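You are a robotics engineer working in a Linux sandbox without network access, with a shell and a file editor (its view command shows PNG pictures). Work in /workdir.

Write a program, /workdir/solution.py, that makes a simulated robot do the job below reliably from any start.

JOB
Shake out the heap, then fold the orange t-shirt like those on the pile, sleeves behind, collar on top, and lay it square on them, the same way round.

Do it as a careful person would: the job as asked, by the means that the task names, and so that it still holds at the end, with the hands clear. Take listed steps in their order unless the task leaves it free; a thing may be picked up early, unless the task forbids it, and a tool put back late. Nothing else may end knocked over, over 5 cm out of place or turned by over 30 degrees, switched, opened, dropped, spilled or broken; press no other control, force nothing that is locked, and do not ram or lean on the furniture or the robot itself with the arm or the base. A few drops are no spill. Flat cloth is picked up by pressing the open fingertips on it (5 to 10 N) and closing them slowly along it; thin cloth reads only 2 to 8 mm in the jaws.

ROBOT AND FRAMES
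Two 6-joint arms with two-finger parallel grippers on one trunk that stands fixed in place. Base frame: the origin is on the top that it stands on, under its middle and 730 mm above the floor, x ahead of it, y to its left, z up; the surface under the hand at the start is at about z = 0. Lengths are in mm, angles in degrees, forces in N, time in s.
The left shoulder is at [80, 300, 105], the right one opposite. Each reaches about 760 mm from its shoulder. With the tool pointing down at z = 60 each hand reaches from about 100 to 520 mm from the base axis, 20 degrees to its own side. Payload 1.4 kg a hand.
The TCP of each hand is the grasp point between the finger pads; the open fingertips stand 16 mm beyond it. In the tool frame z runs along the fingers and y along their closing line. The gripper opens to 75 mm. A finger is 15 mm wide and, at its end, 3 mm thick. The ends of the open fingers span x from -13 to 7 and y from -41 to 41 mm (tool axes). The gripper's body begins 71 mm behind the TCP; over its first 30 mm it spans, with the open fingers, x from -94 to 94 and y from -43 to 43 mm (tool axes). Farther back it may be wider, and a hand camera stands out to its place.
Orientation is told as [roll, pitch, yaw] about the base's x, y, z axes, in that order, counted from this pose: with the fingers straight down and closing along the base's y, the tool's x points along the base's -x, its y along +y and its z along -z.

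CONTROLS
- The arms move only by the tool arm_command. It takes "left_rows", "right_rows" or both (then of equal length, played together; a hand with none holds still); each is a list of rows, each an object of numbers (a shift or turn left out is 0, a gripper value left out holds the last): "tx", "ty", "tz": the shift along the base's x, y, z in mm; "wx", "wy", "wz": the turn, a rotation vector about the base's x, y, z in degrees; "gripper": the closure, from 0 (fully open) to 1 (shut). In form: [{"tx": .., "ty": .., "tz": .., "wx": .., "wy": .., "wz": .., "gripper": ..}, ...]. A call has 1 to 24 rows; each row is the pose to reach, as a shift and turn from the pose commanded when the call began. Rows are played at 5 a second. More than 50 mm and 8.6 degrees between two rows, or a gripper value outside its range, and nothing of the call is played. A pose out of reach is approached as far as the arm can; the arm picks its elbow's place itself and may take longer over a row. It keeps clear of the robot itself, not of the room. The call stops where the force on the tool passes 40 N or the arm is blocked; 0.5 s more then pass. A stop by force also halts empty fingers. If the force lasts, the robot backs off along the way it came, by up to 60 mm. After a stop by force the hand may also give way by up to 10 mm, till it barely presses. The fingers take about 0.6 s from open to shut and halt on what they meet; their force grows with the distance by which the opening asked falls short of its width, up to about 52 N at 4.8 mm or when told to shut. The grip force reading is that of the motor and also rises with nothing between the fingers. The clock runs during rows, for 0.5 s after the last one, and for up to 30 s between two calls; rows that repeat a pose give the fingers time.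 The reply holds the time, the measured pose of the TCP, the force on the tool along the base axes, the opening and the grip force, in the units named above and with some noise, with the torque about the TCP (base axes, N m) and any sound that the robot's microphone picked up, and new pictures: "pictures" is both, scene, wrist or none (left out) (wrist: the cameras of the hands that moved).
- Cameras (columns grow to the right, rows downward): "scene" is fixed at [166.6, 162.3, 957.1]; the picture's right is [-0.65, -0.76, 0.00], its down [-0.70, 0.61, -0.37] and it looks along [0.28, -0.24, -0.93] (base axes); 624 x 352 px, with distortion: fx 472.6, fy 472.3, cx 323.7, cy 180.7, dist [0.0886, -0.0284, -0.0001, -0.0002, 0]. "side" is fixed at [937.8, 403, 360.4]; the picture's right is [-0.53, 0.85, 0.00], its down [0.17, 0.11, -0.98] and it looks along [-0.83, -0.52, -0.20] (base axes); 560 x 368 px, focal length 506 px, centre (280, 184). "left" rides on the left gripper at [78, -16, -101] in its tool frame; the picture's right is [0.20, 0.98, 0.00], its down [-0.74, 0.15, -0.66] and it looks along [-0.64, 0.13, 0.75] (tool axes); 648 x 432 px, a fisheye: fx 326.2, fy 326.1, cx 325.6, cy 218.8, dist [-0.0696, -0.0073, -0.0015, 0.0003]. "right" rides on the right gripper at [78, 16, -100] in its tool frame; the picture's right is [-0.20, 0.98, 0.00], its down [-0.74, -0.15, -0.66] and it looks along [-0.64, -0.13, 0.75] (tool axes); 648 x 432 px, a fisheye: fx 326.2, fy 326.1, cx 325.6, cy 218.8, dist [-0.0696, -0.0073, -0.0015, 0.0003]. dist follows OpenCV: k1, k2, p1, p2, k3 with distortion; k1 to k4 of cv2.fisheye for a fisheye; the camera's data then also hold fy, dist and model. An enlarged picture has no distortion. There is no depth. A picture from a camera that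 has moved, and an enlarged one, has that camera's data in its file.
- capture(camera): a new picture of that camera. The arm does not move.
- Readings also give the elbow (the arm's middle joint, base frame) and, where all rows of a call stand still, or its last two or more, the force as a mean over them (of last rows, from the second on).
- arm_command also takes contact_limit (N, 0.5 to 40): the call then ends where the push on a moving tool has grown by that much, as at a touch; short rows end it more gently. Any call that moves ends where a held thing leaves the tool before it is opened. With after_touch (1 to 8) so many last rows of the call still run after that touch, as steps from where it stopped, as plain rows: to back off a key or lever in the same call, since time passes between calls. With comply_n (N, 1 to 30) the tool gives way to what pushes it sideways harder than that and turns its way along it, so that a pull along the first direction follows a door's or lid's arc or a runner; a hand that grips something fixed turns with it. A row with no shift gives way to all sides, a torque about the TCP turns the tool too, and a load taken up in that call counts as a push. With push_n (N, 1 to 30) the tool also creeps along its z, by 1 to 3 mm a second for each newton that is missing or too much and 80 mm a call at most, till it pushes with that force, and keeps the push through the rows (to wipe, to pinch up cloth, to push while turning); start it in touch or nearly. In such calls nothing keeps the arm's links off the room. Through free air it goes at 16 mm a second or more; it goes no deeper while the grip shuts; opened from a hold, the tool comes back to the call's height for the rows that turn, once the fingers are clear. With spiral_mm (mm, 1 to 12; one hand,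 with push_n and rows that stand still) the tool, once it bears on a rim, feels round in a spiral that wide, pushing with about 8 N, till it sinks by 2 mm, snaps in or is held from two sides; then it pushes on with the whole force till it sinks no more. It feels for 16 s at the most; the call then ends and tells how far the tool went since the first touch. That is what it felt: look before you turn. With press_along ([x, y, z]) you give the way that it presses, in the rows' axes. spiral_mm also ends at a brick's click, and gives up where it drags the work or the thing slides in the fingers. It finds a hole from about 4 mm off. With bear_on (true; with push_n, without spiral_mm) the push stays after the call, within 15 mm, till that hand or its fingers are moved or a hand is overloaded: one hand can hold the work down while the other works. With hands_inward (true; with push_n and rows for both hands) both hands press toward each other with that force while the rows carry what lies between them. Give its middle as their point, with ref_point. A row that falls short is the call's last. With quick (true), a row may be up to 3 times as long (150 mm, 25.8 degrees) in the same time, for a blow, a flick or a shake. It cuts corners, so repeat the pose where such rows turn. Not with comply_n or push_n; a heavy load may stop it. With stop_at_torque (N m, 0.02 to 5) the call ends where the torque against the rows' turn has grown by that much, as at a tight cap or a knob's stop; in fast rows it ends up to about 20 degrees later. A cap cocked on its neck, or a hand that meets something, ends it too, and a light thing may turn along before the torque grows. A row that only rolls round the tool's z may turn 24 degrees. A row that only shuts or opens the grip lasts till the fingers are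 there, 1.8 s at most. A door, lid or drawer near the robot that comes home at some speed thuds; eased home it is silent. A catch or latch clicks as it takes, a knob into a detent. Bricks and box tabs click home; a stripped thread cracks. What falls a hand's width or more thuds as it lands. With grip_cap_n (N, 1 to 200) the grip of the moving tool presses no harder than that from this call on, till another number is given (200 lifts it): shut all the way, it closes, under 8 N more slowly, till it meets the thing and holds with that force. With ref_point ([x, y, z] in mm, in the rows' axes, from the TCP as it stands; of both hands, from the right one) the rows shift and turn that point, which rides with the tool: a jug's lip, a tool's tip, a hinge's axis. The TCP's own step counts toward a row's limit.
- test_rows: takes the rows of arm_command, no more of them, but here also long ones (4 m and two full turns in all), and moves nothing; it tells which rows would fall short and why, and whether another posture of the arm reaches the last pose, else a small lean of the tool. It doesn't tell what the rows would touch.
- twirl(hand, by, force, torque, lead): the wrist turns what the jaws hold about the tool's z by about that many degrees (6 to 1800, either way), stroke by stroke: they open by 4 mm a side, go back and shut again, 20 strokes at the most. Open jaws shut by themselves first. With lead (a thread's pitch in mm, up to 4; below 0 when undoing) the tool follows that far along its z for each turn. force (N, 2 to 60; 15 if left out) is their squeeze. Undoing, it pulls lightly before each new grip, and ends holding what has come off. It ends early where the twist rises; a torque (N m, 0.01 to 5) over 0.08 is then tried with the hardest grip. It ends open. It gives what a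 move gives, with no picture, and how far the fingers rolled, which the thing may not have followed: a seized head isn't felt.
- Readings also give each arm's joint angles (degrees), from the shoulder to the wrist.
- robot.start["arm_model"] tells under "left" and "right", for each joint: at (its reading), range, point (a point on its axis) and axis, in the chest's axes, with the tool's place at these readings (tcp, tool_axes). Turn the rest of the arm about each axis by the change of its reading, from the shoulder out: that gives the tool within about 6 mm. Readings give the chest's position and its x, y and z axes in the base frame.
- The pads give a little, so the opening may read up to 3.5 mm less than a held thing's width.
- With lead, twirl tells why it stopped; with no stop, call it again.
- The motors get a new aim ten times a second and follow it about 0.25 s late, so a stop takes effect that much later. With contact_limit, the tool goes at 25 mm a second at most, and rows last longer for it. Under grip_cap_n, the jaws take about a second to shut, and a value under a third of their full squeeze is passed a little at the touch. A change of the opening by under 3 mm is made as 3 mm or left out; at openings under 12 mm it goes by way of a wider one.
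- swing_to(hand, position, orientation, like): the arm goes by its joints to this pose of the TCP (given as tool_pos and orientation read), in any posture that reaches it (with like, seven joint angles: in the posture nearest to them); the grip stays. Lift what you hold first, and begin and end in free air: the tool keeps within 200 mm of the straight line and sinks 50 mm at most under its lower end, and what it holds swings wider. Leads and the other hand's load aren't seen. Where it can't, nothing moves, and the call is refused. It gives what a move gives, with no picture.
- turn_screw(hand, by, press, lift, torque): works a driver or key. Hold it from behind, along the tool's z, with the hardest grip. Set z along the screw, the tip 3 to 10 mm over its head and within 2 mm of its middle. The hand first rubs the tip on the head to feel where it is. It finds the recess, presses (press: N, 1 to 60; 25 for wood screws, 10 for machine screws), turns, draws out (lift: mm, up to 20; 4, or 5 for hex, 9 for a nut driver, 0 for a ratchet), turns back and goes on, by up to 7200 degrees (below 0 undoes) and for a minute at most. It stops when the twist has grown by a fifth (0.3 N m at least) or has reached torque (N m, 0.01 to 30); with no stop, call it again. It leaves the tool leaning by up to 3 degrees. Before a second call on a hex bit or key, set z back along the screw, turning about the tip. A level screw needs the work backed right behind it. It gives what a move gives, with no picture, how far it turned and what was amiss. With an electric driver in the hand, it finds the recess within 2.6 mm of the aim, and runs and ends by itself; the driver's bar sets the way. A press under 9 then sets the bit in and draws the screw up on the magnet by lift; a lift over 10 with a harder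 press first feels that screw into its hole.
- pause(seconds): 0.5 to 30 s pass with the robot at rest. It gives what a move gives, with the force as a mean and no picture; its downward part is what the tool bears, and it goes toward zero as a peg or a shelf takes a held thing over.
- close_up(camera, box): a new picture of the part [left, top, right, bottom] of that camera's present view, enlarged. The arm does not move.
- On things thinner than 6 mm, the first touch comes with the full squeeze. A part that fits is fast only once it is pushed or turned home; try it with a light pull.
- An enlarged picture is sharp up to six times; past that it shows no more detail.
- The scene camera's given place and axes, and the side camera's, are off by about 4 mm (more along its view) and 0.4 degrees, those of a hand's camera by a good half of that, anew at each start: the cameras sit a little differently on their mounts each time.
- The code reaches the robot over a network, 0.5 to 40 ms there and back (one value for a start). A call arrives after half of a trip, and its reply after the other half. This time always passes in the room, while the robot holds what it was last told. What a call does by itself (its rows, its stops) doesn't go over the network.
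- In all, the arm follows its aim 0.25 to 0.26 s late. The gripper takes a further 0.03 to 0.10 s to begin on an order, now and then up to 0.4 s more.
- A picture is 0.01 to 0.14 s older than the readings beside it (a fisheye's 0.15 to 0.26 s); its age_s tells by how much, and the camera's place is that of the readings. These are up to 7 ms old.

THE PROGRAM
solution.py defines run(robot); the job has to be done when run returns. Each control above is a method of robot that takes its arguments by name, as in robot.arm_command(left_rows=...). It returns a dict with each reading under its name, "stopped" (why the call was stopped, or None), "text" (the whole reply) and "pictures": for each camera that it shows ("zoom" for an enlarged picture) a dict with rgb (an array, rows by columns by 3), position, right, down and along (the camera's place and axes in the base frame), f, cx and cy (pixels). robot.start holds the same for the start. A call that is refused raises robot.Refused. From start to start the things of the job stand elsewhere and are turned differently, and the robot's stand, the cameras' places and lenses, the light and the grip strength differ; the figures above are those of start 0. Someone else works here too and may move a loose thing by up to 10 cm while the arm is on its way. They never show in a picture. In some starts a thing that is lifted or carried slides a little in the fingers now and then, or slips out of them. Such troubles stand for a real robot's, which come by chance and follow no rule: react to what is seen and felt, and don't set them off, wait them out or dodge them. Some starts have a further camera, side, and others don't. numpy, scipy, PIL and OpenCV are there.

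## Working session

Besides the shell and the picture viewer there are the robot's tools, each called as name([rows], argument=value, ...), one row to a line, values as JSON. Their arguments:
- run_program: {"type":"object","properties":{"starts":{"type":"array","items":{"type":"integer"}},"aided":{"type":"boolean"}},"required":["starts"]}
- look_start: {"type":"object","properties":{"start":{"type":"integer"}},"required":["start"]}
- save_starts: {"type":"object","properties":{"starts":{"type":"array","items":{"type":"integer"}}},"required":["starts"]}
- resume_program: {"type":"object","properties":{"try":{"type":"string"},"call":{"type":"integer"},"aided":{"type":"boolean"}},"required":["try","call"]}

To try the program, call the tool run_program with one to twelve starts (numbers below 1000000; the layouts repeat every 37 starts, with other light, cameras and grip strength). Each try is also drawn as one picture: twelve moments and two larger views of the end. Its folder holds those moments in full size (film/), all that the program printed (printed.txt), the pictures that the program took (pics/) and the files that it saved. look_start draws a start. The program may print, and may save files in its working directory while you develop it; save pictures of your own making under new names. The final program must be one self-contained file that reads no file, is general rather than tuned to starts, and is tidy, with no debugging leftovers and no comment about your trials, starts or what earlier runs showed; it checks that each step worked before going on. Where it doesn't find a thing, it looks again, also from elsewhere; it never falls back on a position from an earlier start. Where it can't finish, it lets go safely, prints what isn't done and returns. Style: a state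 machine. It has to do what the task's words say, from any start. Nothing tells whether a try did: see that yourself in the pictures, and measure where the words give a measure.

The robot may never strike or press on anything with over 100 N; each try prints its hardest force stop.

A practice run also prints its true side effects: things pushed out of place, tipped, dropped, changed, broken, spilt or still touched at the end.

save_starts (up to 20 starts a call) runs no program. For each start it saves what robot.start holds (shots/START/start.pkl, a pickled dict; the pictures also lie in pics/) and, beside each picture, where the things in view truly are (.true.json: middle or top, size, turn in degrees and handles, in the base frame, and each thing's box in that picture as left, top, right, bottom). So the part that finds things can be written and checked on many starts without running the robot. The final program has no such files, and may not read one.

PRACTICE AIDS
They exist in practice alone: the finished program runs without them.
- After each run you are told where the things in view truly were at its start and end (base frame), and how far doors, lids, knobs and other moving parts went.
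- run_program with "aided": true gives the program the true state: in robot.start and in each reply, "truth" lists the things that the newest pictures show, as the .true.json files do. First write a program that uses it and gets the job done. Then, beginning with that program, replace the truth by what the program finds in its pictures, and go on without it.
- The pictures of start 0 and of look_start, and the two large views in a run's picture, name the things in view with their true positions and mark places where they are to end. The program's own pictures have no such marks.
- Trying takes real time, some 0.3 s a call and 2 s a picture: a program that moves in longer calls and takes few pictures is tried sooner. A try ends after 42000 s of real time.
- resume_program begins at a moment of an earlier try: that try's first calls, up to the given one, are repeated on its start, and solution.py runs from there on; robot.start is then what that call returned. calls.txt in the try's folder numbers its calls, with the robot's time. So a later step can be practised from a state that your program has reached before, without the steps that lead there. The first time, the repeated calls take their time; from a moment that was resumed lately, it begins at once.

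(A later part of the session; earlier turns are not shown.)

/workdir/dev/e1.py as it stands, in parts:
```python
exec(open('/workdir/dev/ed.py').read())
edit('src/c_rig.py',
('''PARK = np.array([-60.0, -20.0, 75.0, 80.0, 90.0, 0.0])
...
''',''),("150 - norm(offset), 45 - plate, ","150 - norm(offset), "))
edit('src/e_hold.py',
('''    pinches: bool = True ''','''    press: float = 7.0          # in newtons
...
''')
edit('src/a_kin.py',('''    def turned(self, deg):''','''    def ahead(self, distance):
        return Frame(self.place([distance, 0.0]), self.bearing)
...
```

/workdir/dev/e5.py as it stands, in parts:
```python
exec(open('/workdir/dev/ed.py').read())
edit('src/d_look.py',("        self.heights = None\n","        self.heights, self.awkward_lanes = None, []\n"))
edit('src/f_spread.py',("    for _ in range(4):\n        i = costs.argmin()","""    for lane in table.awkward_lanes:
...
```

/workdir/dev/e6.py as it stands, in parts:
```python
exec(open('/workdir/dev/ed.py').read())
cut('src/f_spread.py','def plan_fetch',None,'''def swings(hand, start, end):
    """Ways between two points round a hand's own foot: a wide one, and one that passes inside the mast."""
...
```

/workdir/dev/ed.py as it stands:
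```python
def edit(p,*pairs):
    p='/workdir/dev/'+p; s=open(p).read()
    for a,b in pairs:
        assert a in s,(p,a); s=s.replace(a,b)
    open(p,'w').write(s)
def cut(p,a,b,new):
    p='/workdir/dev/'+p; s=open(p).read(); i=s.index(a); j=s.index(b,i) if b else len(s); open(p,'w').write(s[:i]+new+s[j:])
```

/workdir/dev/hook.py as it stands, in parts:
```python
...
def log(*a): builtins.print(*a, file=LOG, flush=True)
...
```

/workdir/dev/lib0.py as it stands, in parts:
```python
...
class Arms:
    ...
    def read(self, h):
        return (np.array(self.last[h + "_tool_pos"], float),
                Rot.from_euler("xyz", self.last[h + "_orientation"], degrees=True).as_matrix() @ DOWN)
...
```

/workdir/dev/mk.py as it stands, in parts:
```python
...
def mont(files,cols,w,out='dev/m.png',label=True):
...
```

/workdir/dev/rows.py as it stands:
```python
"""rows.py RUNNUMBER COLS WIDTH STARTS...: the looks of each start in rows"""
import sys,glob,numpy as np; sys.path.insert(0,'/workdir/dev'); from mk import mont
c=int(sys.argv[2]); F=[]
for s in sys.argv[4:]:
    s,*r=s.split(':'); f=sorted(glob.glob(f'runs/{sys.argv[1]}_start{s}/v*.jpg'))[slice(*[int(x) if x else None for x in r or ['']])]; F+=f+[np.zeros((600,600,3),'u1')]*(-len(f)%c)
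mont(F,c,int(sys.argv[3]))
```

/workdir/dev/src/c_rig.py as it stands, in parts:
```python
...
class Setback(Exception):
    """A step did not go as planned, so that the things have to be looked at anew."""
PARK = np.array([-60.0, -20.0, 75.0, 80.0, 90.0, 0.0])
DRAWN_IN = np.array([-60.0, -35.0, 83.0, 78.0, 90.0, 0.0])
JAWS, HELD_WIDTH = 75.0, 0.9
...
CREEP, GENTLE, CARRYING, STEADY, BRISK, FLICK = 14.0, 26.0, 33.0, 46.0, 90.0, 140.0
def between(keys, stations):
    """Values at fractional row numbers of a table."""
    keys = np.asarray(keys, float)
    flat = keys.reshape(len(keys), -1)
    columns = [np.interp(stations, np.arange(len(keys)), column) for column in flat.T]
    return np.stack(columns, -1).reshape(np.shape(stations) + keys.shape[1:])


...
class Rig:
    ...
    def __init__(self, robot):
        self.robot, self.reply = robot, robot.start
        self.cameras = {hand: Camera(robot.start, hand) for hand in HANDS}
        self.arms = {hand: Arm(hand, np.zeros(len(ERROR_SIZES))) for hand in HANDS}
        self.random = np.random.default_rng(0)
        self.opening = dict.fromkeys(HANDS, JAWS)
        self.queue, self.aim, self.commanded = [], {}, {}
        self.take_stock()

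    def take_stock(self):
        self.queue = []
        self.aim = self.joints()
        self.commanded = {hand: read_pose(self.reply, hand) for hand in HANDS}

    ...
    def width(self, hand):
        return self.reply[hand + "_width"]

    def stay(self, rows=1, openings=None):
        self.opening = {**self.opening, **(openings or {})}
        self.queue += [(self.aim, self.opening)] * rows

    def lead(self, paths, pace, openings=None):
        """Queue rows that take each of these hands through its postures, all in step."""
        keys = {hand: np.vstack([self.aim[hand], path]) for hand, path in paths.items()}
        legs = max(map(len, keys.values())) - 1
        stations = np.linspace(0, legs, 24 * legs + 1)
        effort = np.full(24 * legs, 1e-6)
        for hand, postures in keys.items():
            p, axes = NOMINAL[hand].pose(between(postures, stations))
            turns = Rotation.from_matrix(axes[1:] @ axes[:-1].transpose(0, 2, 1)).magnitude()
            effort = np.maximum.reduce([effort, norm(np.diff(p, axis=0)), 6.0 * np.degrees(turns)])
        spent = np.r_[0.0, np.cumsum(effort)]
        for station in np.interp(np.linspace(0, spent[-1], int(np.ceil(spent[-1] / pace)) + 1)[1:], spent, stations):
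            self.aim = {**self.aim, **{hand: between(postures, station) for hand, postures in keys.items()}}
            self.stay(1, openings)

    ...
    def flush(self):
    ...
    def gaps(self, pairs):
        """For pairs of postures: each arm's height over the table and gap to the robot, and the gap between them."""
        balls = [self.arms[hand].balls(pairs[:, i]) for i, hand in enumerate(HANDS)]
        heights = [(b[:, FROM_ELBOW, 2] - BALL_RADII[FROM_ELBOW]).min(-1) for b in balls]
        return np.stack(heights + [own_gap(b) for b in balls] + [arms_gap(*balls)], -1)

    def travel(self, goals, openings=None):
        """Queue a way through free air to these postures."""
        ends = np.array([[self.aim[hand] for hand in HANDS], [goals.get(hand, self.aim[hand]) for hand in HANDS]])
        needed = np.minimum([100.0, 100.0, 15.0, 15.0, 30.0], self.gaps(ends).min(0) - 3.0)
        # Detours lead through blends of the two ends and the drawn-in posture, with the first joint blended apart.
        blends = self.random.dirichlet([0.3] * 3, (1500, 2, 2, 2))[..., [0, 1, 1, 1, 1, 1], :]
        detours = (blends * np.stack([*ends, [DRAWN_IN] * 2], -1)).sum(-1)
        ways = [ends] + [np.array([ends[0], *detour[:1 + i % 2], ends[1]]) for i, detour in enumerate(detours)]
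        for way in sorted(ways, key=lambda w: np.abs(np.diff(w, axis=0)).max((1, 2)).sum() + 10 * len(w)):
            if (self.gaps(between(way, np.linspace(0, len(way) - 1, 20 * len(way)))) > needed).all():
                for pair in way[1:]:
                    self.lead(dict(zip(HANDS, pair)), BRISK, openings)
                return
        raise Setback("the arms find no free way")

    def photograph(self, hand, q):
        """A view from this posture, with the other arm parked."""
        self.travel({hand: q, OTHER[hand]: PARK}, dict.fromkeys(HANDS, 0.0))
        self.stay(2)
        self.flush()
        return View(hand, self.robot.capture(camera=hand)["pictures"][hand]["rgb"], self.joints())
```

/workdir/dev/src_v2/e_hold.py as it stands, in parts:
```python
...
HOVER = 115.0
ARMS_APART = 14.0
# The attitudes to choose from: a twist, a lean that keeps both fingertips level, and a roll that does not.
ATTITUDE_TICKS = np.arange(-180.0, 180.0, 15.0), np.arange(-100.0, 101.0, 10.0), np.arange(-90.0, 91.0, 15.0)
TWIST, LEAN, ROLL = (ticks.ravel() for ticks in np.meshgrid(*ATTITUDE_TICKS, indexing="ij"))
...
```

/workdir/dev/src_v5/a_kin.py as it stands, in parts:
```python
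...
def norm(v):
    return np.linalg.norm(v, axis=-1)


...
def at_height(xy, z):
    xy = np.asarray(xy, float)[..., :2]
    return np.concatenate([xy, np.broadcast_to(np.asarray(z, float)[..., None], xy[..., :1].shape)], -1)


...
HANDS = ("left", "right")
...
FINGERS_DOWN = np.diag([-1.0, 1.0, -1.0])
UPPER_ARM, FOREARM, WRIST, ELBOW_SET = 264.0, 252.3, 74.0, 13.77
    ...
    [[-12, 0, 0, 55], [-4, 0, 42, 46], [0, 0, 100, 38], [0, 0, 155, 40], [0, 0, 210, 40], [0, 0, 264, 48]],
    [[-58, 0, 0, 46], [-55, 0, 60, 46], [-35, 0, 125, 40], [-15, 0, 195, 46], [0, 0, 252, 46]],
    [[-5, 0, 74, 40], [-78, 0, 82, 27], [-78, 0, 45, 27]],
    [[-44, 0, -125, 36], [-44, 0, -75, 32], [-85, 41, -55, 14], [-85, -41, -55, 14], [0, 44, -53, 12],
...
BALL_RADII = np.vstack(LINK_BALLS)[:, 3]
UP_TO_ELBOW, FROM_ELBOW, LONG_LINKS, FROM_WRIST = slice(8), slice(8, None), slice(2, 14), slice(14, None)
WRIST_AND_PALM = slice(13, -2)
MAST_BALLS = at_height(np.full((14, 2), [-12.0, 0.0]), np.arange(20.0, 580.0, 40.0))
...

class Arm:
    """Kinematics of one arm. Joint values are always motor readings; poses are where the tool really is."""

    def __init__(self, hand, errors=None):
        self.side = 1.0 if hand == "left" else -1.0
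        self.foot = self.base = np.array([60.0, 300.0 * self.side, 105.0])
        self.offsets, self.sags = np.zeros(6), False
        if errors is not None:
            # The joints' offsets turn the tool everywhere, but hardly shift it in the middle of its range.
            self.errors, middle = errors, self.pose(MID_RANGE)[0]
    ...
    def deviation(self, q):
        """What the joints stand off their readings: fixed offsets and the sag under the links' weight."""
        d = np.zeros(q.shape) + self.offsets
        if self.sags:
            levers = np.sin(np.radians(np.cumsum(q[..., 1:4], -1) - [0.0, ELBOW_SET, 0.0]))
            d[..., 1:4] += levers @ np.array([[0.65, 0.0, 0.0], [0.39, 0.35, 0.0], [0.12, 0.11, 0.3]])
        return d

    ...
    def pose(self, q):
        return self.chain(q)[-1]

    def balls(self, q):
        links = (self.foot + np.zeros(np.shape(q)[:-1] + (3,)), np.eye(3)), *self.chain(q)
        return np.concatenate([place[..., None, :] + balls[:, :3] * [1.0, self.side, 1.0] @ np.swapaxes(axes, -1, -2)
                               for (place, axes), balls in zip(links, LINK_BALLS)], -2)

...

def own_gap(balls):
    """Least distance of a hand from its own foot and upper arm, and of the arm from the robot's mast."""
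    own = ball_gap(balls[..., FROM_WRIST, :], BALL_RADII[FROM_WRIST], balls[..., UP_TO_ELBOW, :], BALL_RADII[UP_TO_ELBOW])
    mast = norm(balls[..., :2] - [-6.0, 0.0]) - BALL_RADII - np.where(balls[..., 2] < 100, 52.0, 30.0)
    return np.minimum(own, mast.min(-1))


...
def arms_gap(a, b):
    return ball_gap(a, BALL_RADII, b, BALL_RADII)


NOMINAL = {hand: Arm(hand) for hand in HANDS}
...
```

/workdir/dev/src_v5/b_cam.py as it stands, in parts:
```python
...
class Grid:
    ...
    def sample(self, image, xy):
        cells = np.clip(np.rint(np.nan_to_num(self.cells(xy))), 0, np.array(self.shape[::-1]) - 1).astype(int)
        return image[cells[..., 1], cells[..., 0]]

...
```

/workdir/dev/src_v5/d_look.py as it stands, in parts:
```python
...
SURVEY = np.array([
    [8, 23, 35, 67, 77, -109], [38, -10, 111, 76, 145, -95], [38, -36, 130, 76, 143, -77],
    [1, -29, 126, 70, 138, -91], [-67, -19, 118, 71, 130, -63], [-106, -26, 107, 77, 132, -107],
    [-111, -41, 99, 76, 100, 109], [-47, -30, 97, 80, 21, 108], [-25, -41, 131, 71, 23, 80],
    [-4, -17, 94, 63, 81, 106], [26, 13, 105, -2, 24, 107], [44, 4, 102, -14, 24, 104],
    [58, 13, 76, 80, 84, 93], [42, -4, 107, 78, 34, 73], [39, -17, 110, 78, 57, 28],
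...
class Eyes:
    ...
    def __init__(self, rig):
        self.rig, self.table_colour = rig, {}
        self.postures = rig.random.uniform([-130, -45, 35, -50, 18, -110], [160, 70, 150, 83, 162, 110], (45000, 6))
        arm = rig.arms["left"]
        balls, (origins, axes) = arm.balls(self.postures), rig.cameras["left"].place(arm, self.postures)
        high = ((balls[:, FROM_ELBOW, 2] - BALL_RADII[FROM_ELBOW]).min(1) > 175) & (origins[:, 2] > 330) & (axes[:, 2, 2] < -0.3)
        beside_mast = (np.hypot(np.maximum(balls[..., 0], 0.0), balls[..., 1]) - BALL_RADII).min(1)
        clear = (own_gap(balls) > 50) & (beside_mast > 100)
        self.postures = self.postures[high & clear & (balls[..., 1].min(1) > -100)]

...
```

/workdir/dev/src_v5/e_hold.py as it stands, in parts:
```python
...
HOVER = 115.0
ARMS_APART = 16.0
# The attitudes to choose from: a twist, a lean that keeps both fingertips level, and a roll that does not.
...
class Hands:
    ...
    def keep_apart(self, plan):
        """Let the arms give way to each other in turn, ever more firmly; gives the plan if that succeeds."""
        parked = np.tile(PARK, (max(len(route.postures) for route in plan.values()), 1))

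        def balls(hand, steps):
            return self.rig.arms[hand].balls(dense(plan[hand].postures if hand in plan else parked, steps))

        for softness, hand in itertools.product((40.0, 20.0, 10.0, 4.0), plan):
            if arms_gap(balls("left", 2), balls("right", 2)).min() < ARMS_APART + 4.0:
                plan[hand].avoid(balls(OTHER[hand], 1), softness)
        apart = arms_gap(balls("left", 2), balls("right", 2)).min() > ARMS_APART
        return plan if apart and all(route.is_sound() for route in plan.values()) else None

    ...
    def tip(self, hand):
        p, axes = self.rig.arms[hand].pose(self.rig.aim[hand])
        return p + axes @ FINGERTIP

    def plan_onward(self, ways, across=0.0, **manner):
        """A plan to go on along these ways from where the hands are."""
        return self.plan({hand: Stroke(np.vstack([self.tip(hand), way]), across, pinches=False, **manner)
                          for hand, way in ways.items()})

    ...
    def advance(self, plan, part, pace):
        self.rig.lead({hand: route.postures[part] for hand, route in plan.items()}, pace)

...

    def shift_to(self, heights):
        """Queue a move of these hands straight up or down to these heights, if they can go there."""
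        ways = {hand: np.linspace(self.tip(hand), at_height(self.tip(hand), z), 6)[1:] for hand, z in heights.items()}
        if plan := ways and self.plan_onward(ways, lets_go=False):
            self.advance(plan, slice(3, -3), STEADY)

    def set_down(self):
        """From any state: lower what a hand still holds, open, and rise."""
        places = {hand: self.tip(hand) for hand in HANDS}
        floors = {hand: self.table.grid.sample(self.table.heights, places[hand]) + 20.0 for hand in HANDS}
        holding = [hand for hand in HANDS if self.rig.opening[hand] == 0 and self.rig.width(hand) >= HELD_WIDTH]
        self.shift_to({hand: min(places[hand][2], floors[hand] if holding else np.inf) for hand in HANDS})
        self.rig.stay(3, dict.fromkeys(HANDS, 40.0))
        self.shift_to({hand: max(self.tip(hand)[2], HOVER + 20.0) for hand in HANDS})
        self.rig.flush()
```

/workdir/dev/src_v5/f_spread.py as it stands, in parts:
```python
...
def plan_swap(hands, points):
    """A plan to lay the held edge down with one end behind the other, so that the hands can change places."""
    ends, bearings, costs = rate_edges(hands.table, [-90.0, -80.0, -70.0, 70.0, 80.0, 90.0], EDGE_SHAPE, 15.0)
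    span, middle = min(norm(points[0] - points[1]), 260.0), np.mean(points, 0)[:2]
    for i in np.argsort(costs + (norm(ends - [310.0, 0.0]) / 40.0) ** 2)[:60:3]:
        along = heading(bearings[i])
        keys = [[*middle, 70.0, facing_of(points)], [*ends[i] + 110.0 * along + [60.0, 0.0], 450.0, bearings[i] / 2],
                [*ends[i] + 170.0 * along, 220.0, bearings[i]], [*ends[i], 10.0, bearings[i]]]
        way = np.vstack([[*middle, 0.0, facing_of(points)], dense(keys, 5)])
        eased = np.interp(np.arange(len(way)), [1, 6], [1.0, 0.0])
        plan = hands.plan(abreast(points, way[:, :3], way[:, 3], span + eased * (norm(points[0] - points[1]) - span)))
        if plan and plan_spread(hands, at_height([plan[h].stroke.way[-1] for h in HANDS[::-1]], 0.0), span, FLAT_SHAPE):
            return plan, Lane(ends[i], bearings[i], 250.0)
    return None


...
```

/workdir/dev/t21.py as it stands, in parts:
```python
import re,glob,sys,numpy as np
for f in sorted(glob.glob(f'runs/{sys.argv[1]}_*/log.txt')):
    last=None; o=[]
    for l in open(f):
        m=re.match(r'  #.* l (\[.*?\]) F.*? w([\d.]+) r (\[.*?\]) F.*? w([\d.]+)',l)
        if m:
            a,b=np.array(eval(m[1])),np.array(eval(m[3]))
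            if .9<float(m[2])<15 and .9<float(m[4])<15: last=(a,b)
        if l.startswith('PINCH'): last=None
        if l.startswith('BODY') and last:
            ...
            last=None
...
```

View /workdir/dev/m.png

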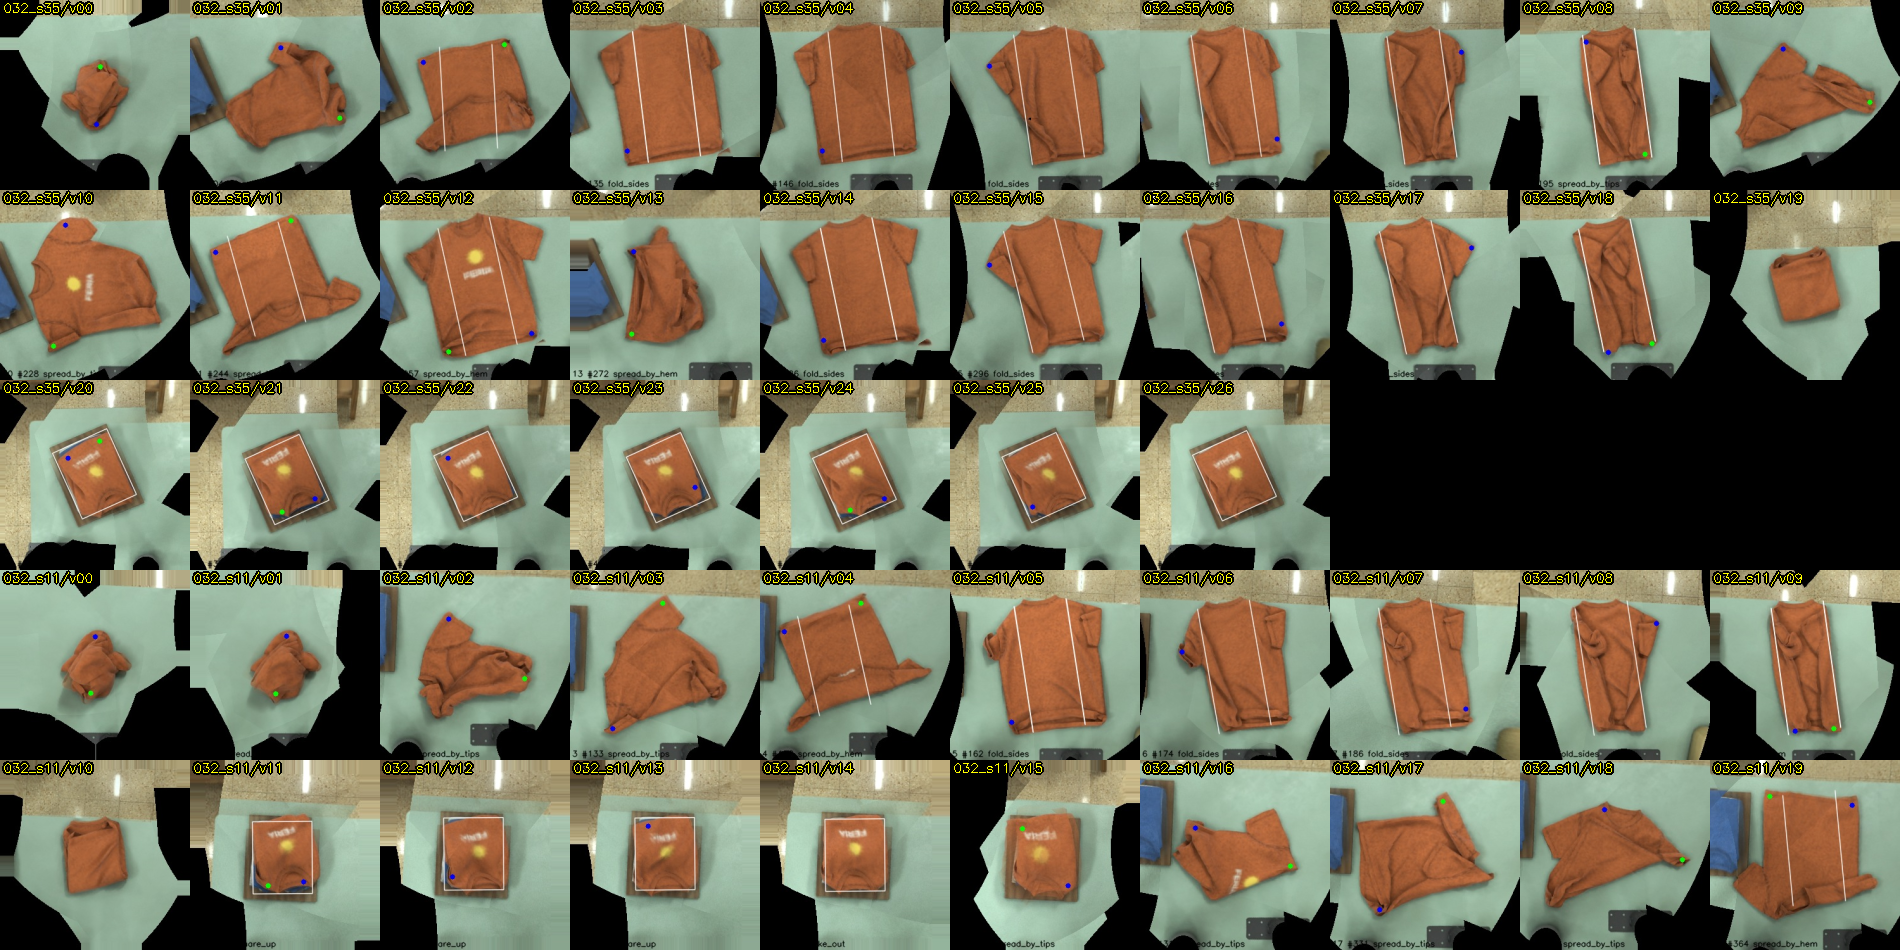

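```bash
cd /workdir; cat > /tmp/e.py <<'EOF'
exec(open('/workdir/dev/ed.py').read())
edit('src/a_kin.py',
("[[-58, 0, 0, 46], [-55, 0, 60, 46], [-35, 0, 125, 40], [-15, 0, 195, 46], [0, 0, 252, 46]],","[[-58, 0, 0, 46], [-46, -37, 29, 54], [-55, 0, 60, 46], [-35, 0, 125, 40], [-15, 0, 195, 46], [0, 0, 252, 49]],"),
("[-78, 0, 82, 27]","[-74, 0, 76, 34]"),
("slice(2, 14), slice(14, None)","slice(2, 15), slice(15, None)"),("slice(13, -2)","slice(14, -2)"),
('''def own_gap(balls):''','''def outreach(q):
    """How far the wrist lies out from the first joint's axis. Close to that axis the arm can't be steered."""
    return 20.0 + np.sin(link_pitches(q)) @ [UPPER_ARM, FOREARM, WRIST]


def own_gap(balls):'''),
('''class Arm:
''','''def link_pitches(q):
    return np.radians(np.cumsum(q[..., 1:4], -1) - [0.0, ELBOW_SET, 0.0])


class Arm:
'''),
('''            levers = np.sin(np.radians(np.cumsum(q[..., 1:4], -1) - [0.0, ELBOW_SET, 0.0]))
            d[..., 1:4] += levers @ np.array([[0.65, 0.0, 0.0], [0.39, 0.35, 0.0], [0.12, 0.11, 0.3]])
''','''            d[..., 1:4] += np.sin(link_pitches(q)) @ [[0.65, 0.0, 0.0], [0.39, 0.35, 0.0], [0.12, 0.11, 0.3]]
'''))
edit('src/c_rig.py',
('''        self.queue, self.aim, self.commanded = [], {}, {}
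''','''        self.queue, self.aim, self.commanded = [], {}, {}
        self.adrift = False     # whether a move has ended early, which leaves the commanded pose in doubt
'''),
('''            p, axes = NOMINAL[hand].pose(between(postures, stations))
''','''            q = between(postures, stations)
            p, axes = NOMINAL[hand].pose(q)
'''),
('''            effort = np.maximum.reduce([effort, norm(np.diff(p, axis=0)), 6.0 * np.degrees(turns)])
''','''            effort = np.maximum.reduce([effort, norm(np.diff(p, axis=0)), 6.0 * np.degrees(turns),
                                        4.5 * np.abs(np.diff(q, axis=0)).max(1)])
'''),
('''                self.take_stock()
                raise Setback(f"a move ended early''','''                self.reply, self.adrift = self.robot.pause(seconds=0.5), True
                self.take_stock()
                raise Setback(f"a move ended early'''),
('''        """For pairs of postures: each arm's height over the table and gap to the robot, and the gap between them."""''',
'''        """For pairs of postures: each arm's height, gap to the robot and outreach, and the gap between the arms."""'''),
("[own_gap(b) for b in balls] + [arms_gap(*balls)], -1)","[own_gap(b) for b in balls] + [*outreach(pairs).T, arms_gap(*balls)], -1)"),
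("[100.0, 100.0, 15.0, 15.0, 30.0]","[100.0, 100.0, 15.0, 15.0, 50.0, 50.0, 30.0]"),
('''    def photograph(self, hand, q):''','''    def park(self):
        """Park both arms. A swing to the very pose that they are in makes the commanded pose certain again."""
        self.travel(dict.fromkeys(HANDS, PARK))
        self.flush()
        for hand in HANDS * self.adrift:
            p, axes = NOMINAL[hand].pose(PARK)
            orientation = Rotation.from_matrix(axes @ FINGERS_DOWN).as_euler("xyz", degrees=True)
            try:
                self.reply = self.robot.swing_to(hand=hand, position=p.tolist(), orientation=orientation.tolist())
            except self.robot.Refused as refusal:
                raise Setback(f"a swing was refused: {refusal}") from refusal
            self.commanded[hand] = p, axes
        self.adrift = False

    def photograph(self, hand, q):'''))
edit('src/d_look.py',
("clear = (own_gap(balls) > 50) & (beside_mast > 100)","clear = (own_gap(balls) > 50) & (beside_mast > 100) & (outreach(self.postures) > 55)"))
edit('src/e_hold.py',
("ARMS_APART = 16.0","ARMS_APART = 14.0"),
('''        for softness, hand in itertools.product((40.0, 20.0, 10.0, 4.0), plan):
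            if arms_gap(balls("left", 2), balls("right", 2)).min() < ARMS_APART + 4.0:
''','''        needed = ARMS_APART + 5.0 * min(self.misses, 2)
        for softness, hand in itertools.product((40.0, 20.0, 10.0, 4.0), plan):
            if arms_gap(balls("left", 2), balls("right", 2)).min() < needed + 4.0:
'''),
(".min() > ARMS_APART\n",".min() > needed\n"),
)
cut('src/e_hold.py','    def shift_to(self, heights):',None,'''    def shift_to(self, heights):
        """Queue a move of these hands straight up or down to these heights; tells whether they can go there."""
        ways = {hand: np.linspace(self.tip(hand), at_height(self.tip(hand), z), 6)[1:] for hand, z in heights.items()}
        if plan := self.plan_onward(ways, lets_go=False):
            self.advance(plan, slice(3, -3), GENTLE)
        return bool(plan)

    def set_down(self):
        """From any state: lower what a hand still holds, open, rise and park."""
        places = {hand: self.tip(hand) for hand in HANDS}
        if any(self.rig.opening[hand] == 0 and self.rig.width(hand) >= HELD_WIDTH for hand in HANDS):
            floors = {hand: self.table.grid.sample(self.table.heights, places[hand]) + 25.0 for hand in HANDS}
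            with suppress(Setback):
                self.shift_to({hand: min(places[hand][2], floors[hand]) for hand in HANDS})
                self.rig.flush()
        self.rig.stay(3, dict.fromkeys(HANDS, 40.0))
        if not self.shift_to({hand: max(self.tip(hand)[2], HOVER + 20.0) for hand in HANDS}):
            raised = {hand: [self.rig.aim[hand] - SHOULDER_LIFT * (self.tip(hand)[2] < HOVER)] for hand in HANDS}
            self.rig.lead(raised, GENTLE)
        self.rig.park()


''')
edit('src/e_hold.py',("ARMS_APART = 14.0\n","ARMS_APART = 14.0\nSHOULDER_LIFT = np.array([0.0, 20.0, 0.0, 0.0, 0.0, 0.0])\n"))
edit('src/f_spread.py',("[1, 6], [1.0, 0.0]","[0, 2], [1.0, 0.0]"))
EOF
python3 /tmp/e.py; python3 - <<'EOF'
exec(open('/workdir/dev/ld.py').read())
print(outreach(SURVEY),outreach(PARK),outreach(DRAWN_IN))
print(own_gap(NOMINAL['left'].balls(SURVEY)))
EOF
cat dev/h3.py | head -40; timeout 500 python3 dev/t19.py
```

```text
[359.8 230.  126.3 159.2 198.3 164.6  76.  130.4 115.9 215.6 390.5 364.5 337.5 252.6 202.2 380.  374.6] 148.31930896999452 70.36595580293142
[147.4 144.1  75.5  97.1 131.8 134.9 104.  106.2  99.  147.4 147.4 147.4 124.5  82.5 109.5 139.  135.9]
def main(robot):
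    rig = Rig(robot); rig.robot = robot.r; rig.arms = NOMINAL; rng = np.random.default_rng(int(abs(robot.start['left_tool_pos'][0]) * 1000 + abs(robot.start['right_tool_pos'][2]) * 77777))
    def swing(h, q):
        p, a = NOMINAL[h].pose(q); rig.reply = robot.r.swing_to(hand=h, position=p.tolist(), orientation=Rotation.from_matrix(a @ FINGERS_DOWN.T).as_euler('xyz', degrees=True).tolist())
        rig.aim = {**rig.aim, h: q}; rig.commanded[h] = (p, a)
    n = 60000; mid = rng.uniform([120, -350, 125], [450, 350, 330], (n, 3)); d = at_height(heading(rng.uniform(-20, 200, n)) * rng.uniform(55, 190, (n, 1)), 0.)
    Q = np.stack([NOMINAL[h].joints(mid + s * d, turn(2, rng.uniform(-180, 180, n)) @ Rotation.from_rotvec(rng.normal(0, [20, 30, 0], (n, 3)), degrees=True).as_matrix() @ FINGERS_DOWN) for h, s in zip(HANDS, (1, -1))], 1)
    Q = Q[~np.isnan(Q).any((1, 2))]; G = rig.gaps(Q); Q = Q[(G[:, 4] < -15) & (G[:, 4] > -70) & (G[:, :2].min(1) > 85) & (G[:, 2:4].min(1) > 25)]; log(len(Q))
    out = []; t0 = time.time()
    for B in Q:
        if time.time() - t0 > 330: break
        As = B + rng.normal(0, [8, 8, 10, 14, 14, 20], (150, 2, 6)); As = As[((As > JOINT_LOW) & (As < JOINT_HIGH)).all((1, 2))]
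        if not len(As): continue
        G = rig.gaps(As); As = As[(G[:, 4] > 65) & (G[:, :2].min(1) > 90) & (G[:, 2:4].min(1) > 30)]
        if not len(As): continue
        try:
            rig.travel(dict(zip(HANDS, As[0])), dict.fromkeys(HANDS, 45.)); rig.flush()
            for h, q in zip(HANDS, As[0]): swing(h, q)
            rig.lead({h: [q] for h, q in zip(HANDS, B)}, 20.); seq = np.array([As[0]] + [[a[h] for h in HANDS] for a, _ in rig.queue])
            try: rig.flush()
            except Setback: pass
            out.append((seq, rig.reply['text'], rig.joints()))
            rig.lead({h: [q] for h, q in zip(HANDS, As[0])}, 80.); rig.flush()
            for h, q in zip(HANDS, As[0]): swing(h, q)
        except Exception as e: log(e, [l for l in rig.reply['text'].split('\n') if 'reach' in l], R0(rig.gaps(np.array([[rig.joints()[h] for h in HANDS]])))); rig.queue = []
    pickle.dump(out, open('coll.pkl', 'wb')); log(len(out))
42 0 12.478933095932007
4 fetch [('l', (-30, 0, 0), (-30, 0, 0), 7.4)] [[[-147, 170, 50], [-147, 170, 238], [-147, 170, 425], [-5, 138, 449], [121, 58, 474], [340, -33, 412], [301, 86, 180]]]
25 fetch [('l', (-15, 0, 0), (-15, 0, 0), 5.8)] [[[-228, 219, 50], [-228, 219, 238], [-228, 219, 425], [-31, 150, 449], [108, 68, 474], [344, 18, 412], [370, 140, 180]]]
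30 fetch [('l', (15, 0, 0), (15, 0, 0), 6.0)] [[[-86, 180, 50], [-94, 174, 238], [-102, 167, 425], [10, 132, 449], [132, 67, 474], [353, -6, 412], [366, 119, 180]]]
32 fetch [('l', (15, 0, 0), (-15, 0, 0), 10.8)] [[[25, 492, 50], [23, 499, 238], [22, 507, 425], [185, 422, 449], [292, 250, 474], [344, 18, 412], [370, 140, 180]]]
6 fetch [('r', (0, 0, 0), (0, 0, 0), 5.5)] [[[193, -470, 50], [193, -470, 238], [193, -470, 425], [362, -383, 449], [374, -178, 474], [354, -48, 412], [380, -170, 180]]]
17 fetch [('r', (0, 0, 0), (0, 0, 0), 5.6)] [[[122, -491, 50], [124, -495, 238], [125, -500, 425], [353, -445, 449], [397, -183, 474], [353, -4, 412], [366, -129, 180]]]
0 tips [('l', (0, 0, 0), (0, 0, 0), 4.1), ('r', (75, -50, 0), (60, 0, 0), 18.0)]
18 tips [('l', (15, 0, 0), (15, 10, 0), 5.3), ('r', (-15, -10, 0), (-15, 0, 0), 4.7)]
```

```bash
cd /workdir; python3 dev/rows.py 032 8 240 7:5:11 7:15:22 7:24:31 22:6:12 22:14:21
```

```text
(no output)
```

View /workdir/dev/m.png

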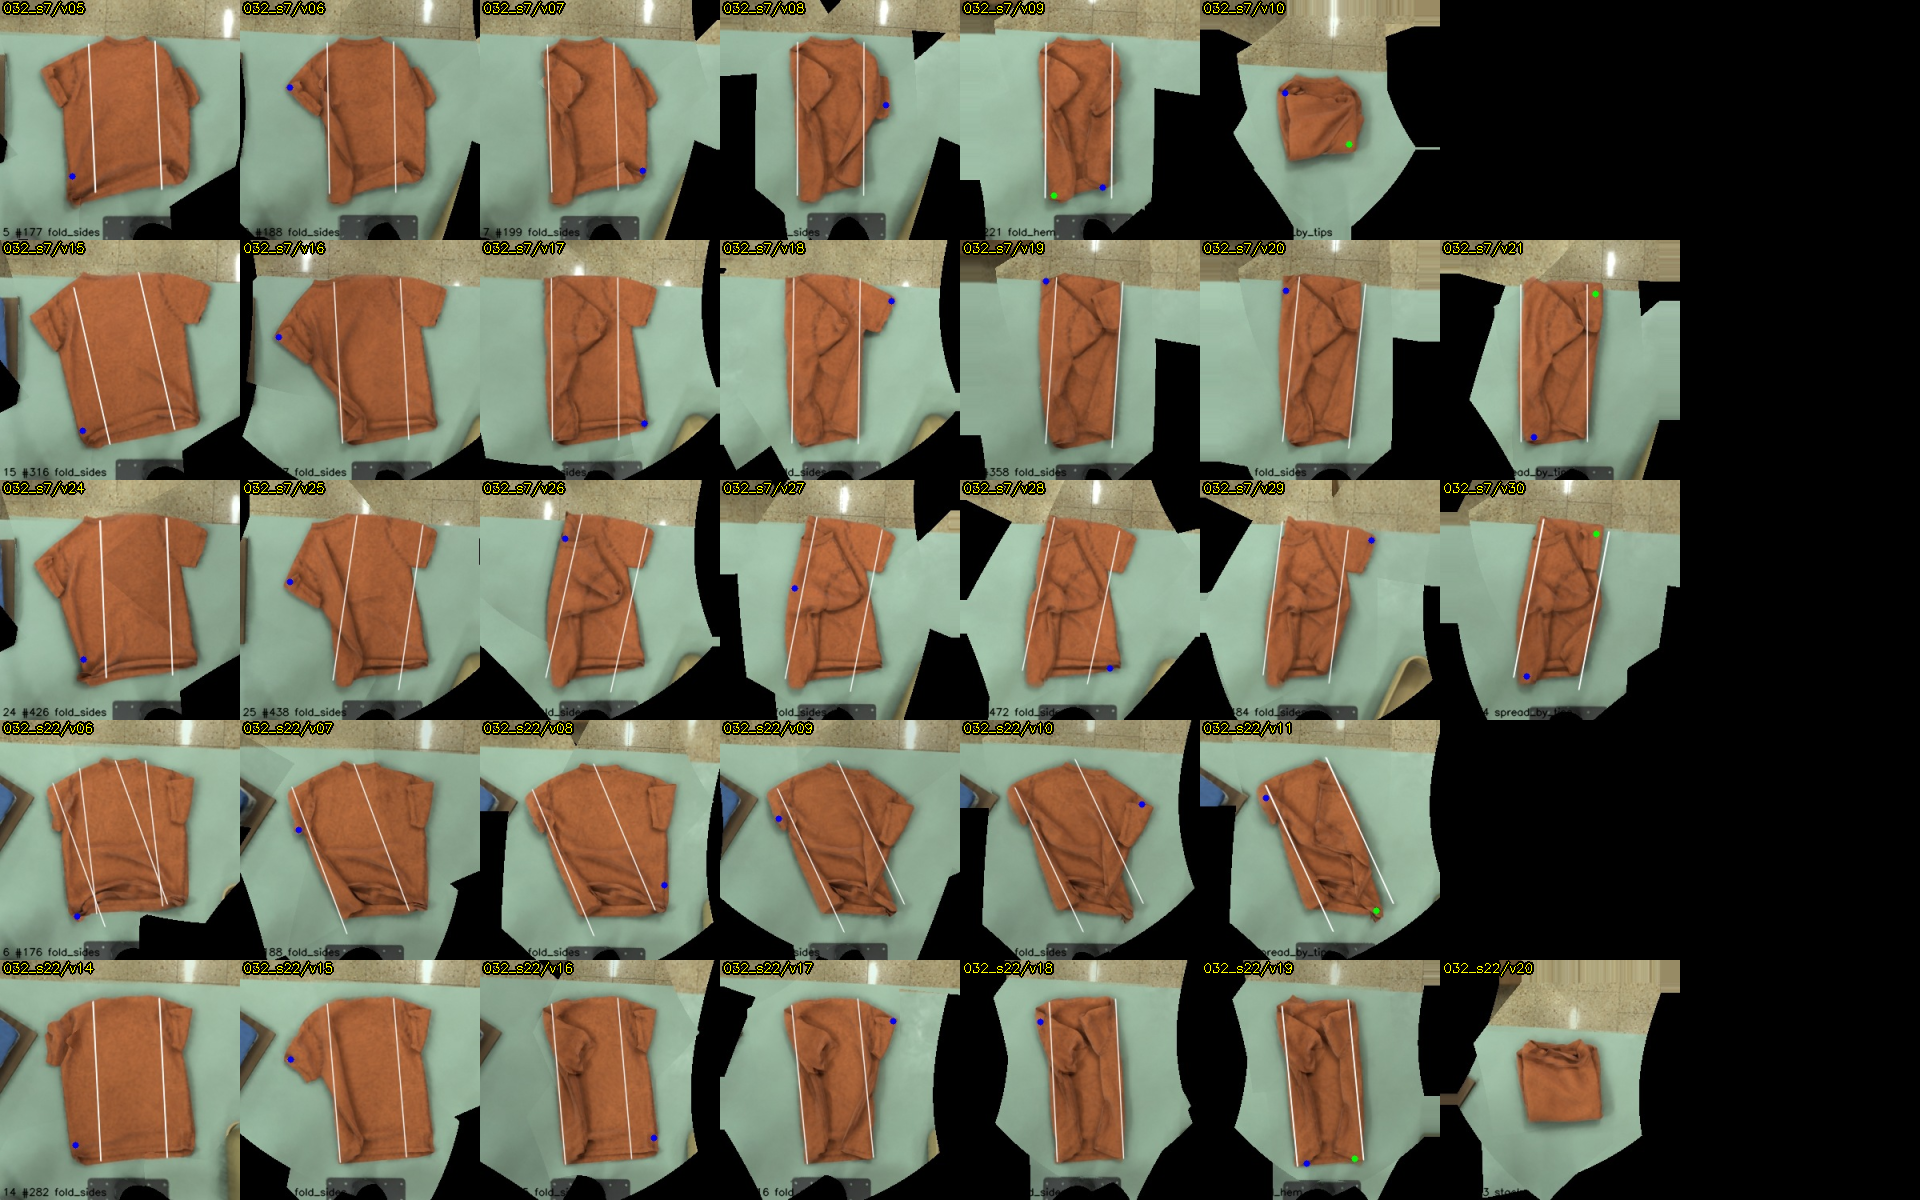

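```bash
cd /workdir; cat > dev/t22.py <<'EOF'
import re,glob,sys,numpy as np
for f in sorted(glob.glob('runs/03[023]_*/log.txt')):
    seq=[]
    for l in open(f):
        if l.startswith('LOOK'):
            m=re.match(r'LOOK (\d+) \d+ #\d+ (\w*).*?(\{.*\})',l)
            if not m: continue
            T=eval(m[3])
            if m[2] in('fold_sides','fold_hem'): seq.append((int(m[1]),np.array(T['neck'][:2])))
            else:
                if len(seq)>2: print(f.split('/')[1],seq[0][0],seq[0][1],[(s[1]-seq[0][1]).tolist() for s in seq[1:]],m[2],(np.array(T['neck'][:2])-seq[0][1]).tolist())
                seq=[]
EOF
python3 dev/t22.py
```

```text
032_start0 9 [ 566 -140] [[-5, 1], [-6, 1], [-7, -10], [-7, -11]] stack [-9, -9]
032_start0 26 [ 548 -126] [[-13, 2], [-15, 5], [-13, 0], [-12, -2]] stack [-12, -6]
032_start11 5 [ 564 -199] [[-1, 1], [-1, 1], [-5, -9], [-2, -12]] stack [-8, -10]
032_start11 24 [ 554 -193] [[0, 0], [-15, 6], [-17, 7], [-20, -5], [-20, -5], [-20, -5], [-20, -5]] spread_by_tips [-25, -12]
032_start11 35 [538 -66] [[-4, 2], [-5, 2], [-1, 0], [-5, -10], [-5, -10]] stack [-7, -10]
032_start13 2 [555 -82] [[0, 0], [-7, 1], [-7, 1], [-9, -8], [-8, -12]] spread_by_tips [-9, -13]
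032_start13 15 [537 -91] [[-2, 0], [-2, 1], [-4, -11], [0, -12]] spread_by_tips [-3, -19]
032_start13 25 [ 523 -112] [[0, 2], [0, 1], [-6, -15], [-3, -12]] stack [-1, -18]
032_start15 5 [ 554 -131] [[-6, 3], [-7, 4], [-8, -4], [-7, -4]] spread_by_tips [-57, 32]
032_start18 12 [ 541 -128] [[-3, 2], [-3, 2], [-6, -5], [-5, -4]] spread_by_tips [-8, 4]
032_start22 6 [ 551 -290] [[0, 0], [-2, 7], [-16, -6], [-16, -6]] spread_by_tips [-16, 14]
032_start22 14 [ 543 -267] [[-3, 3], [-3, 3], [2, -1], [1, -2], [1, -6]] stack [9, -9]
032_start25 10 [527  43] [[4, 7], [4, 6], [4, 5], [2, 4]] stack [-5, 14]
032_start32 5 [490 195] [[-9, 2], [-13, 3], [-15, -10], [-12, -9]] stack [-14, -10]
032_start35 3 [ 570 -211] [[0, 0], [-10, 6], [-10, 8], [-14, -1]] spread_by_tips [-13, 0]
032_start35 14 [ 550 -175] [[-4, 3], [-5, 4], [-7, -3], [-7, -6]] stack [-11, -6]
032_start6 4 [ 583 -120] [[-3, 2], [-3, 2], [-3, -4], [-2, -6]] stack [-1, -11]
032_start6 20 [ 567 -101] [[-3, 0], [-1, 0], [-3, -12], [-2, -12], [-4, -11]] stack [-6, -10]
032_start7 5 [ 540 -257] [[-3, 4], [-3, 4], [-11, -5], [-10, -4]] spread_by_tips [-16, -3]
032_start7 15 [ 565 -173] [[-8, 6], [-8, 7], [-7, 3], [-6, -3], [2, -9]] spread_by_tips [-2, -17]
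032_start7 24 [ 562 -178] [[-10, 4], [-28, -76], [-7, -74], [-7, -72], [-7, -72]] spread_by_tips [-4, -74]
```

```bash
cd /workdir; python3 dev/t21.py 032 | head -80; cat > dev/t23.py <<'EOF'
import re,glob,sys; sys.path.insert(0,'/workdir/dev'); from mk import mont
F=[]
for f in sorted(glob.glob(f'runs/{sys.argv[1]}_*/log.txt')):
    prev=None
    for l in open(f):
        if l.startswith('LOOK'):
            m=re.match(r'LOOK (\d+) \d+ #\d+ (\w*)',l)
            if prev=='spread_by_hem': F.append(f[:-7]+'v%02d.jpg'%int(m[1]))
            prev=m[2]
print(len(F)); a=int(sys.argv[2]); mont(F[a:a+int(sys.argv[3])],int(sys.argv[4]),1920//int(sys.argv[4]))
EOF
python3 dev/t23.py 032 0 60 10
```

```text
032_start0
   (232,-296) 21 sp260: du -29 dv -7 db -6 L362 k3.4
   (230,-296) 22 sp251: du -46 dv -17 db 10 L385 k2.3
   (230,-300) 20 sp279: du -33 dv -10 db 11 L388 k2.0
   (229,-300) 20 sp277: du -22 dv 3 db 7 L386 k2.8
   (229,-300) 20 sp276: du -15 dv -3 db 6 L381 k2.2
   (229,-298) 21 sp239: du -40 dv -17 db 11 L380 k2.5
   (230,-303) 20 sp256: du -9 dv -5 db 10 L366 k1.5
032_start11
   (185,-274) 9 sp257: du -25 dv 16 db -0 L403 k3.2
   (184,-274) 10 sp263: du -16 dv 11 db 1 L388 k2.6
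   (205,-234) 23 sp259: du -14 dv 21 db 1 L379 k2.4
032_start13
   (221,-269) 24 sp282: du -25 dv -5 db 6 L397 k3.5
   (220,-272) 24 sp284: du -15 dv -4 db 7 L358 k1.6
   (221,-270) 24 sp277: du -25 dv -9 db 7 L379 k1.6
   (222,-266) 25 sp281: du -44 dv -5 db 3 L373 k3.0
032_start15
   (190,-220) 9 sp294: du -44 dv -14 db 6 L421 k4.2
   (190,-219) 9 sp293: du -36 dv -10 db 6 L417 k2.2
   (191,-220) 9 sp291: du -55 dv -12 db 8 L423 k5.2
   (360,10) -17 sp301: du -40 dv -82 db 11 L200 k4.7
   (189,-220) 9 sp295: du -38 dv -5 db -1 L413 k4.9
   (190,-220) 8 sp296: du -45 dv -8 db 3 L422 k5.0
   (191,-221) 8 sp293: du -18 dv -21 db 6 L393 k3.2
   (190,-221) 9 sp290: du -67 dv -1 db -6 L416 k3.9
   (191,-218) 9 sp293: du -42 dv -12 db 11 L415 k2.2
032_start18
   (170,-214) 14 sp265: du -44 dv 6 db -4 L414 k1.8
   (172,-211) 14 sp258: du -36 dv 2 db -1 L412 k2.5
   (172,-210) 14 sp268: du -31 dv 3 db -2 L404 k1.5
   (192,-161) 20 sp256: du -14 dv -1 db -2 L381 k2.5
032_start22
   (189,-312) 9 sp254: du -30 dv 6 db -6 L369 k4.3
   (190,-311) 9 sp255: du -16 dv -1 db -2 L367 k5.1
   (190,-312) 9 sp268: du -47 dv 4 db -6 L398 k3.7
   (194,-309) 13 sp252: du -27 dv 10 db -13 L347 k3.1
   (188,-308) 11 sp237: du -16 dv -9 db 2 L343 k1.8
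032_start25
   (206,228) -31 sp256: du -15 dv -8 db 8 L320 k26.0
   (202,226) -31 sp255: du -29 dv -3 db -2 L368 k3.9
   (202,222) -31 sp257: du -11 dv 1 db -0 L372 k1.8
   (204,223) -32 sp257: du -34 dv -7 db -3 L390 k3.5
032_start32
   (141,14) 27 sp273: du -22 dv 9 db -4 L397 k3.6
   (138,15) 27 sp280: du -35 dv 2 db 0 L418 k3.4
   (141,14) 27 sp276: du -20 dv 12 db -1 L381 k1.5
   (140,14) 28 sp221: du -35 dv 14 db -1 L374 k1.9
   (142,17) 29 sp269: du -16 dv 18 db -14 L317 k26.2
   (144,17) 28 sp272: du -21 dv 7 db -14 L320 k14.5
   (141,15) 26 sp275: du -23 dv 5 db -2 L379 k1.4
   (140,14) 26 sp269: du -32 dv 16 db -2 L373 k3.0
032_start35
   (188,-242) 9 sp295: du -47 dv -13 db -2 L417 k3.5
   (188,-242) 9 sp294: du -50 dv -11 db 3 L412 k4.4
   (189,-240) 8 sp300: du -34 dv -10 db 4 L394 k1.1
032_start4
   (182,264) -23 sp265: du -28 dv 2 db 3 L400 k2.2
   (184,264) -24 sp261: du -31 dv 6 db -5 L385 k3.9
   (164,222) -45 sp277: du -24 dv 8 db -12 L388 k3.2
   (162,225) -47 sp277: du -34 dv 2 db 2 L405 k1.7
   (164,224) -47 sp274: du -38 dv 6 db 4 L408 k1.5
032_start6
   (238,-264) 23 sp278: du -64 dv -24 db 14 L401 k4.1
   (237,-264) 22 sp280: du -49 dv -8 db -1 L410 k3.7
   (237,-264) 22 sp248: du -53 dv 2 db -8 L397 k4.6
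   (237,-266) 22 sp252: du -41 dv -7 db 4 L394 k3.5
   (188,-302) 13 sp124: du -5 dv 5 db 12 L410 k4.1
032_start7
   (186,-254) 13 sp272: du -29 dv -4 db -10 L371 k3.0
   (185,-254) 13 sp275: du -36 dv -4 db 0 L403 k2.9
   (190,-258) 13 sp284: du -35 dv -1 db -11 L393 k3.1
   (190,-258) 12 sp284: du -37 dv 2 db -3 L401 k3.2
96
```

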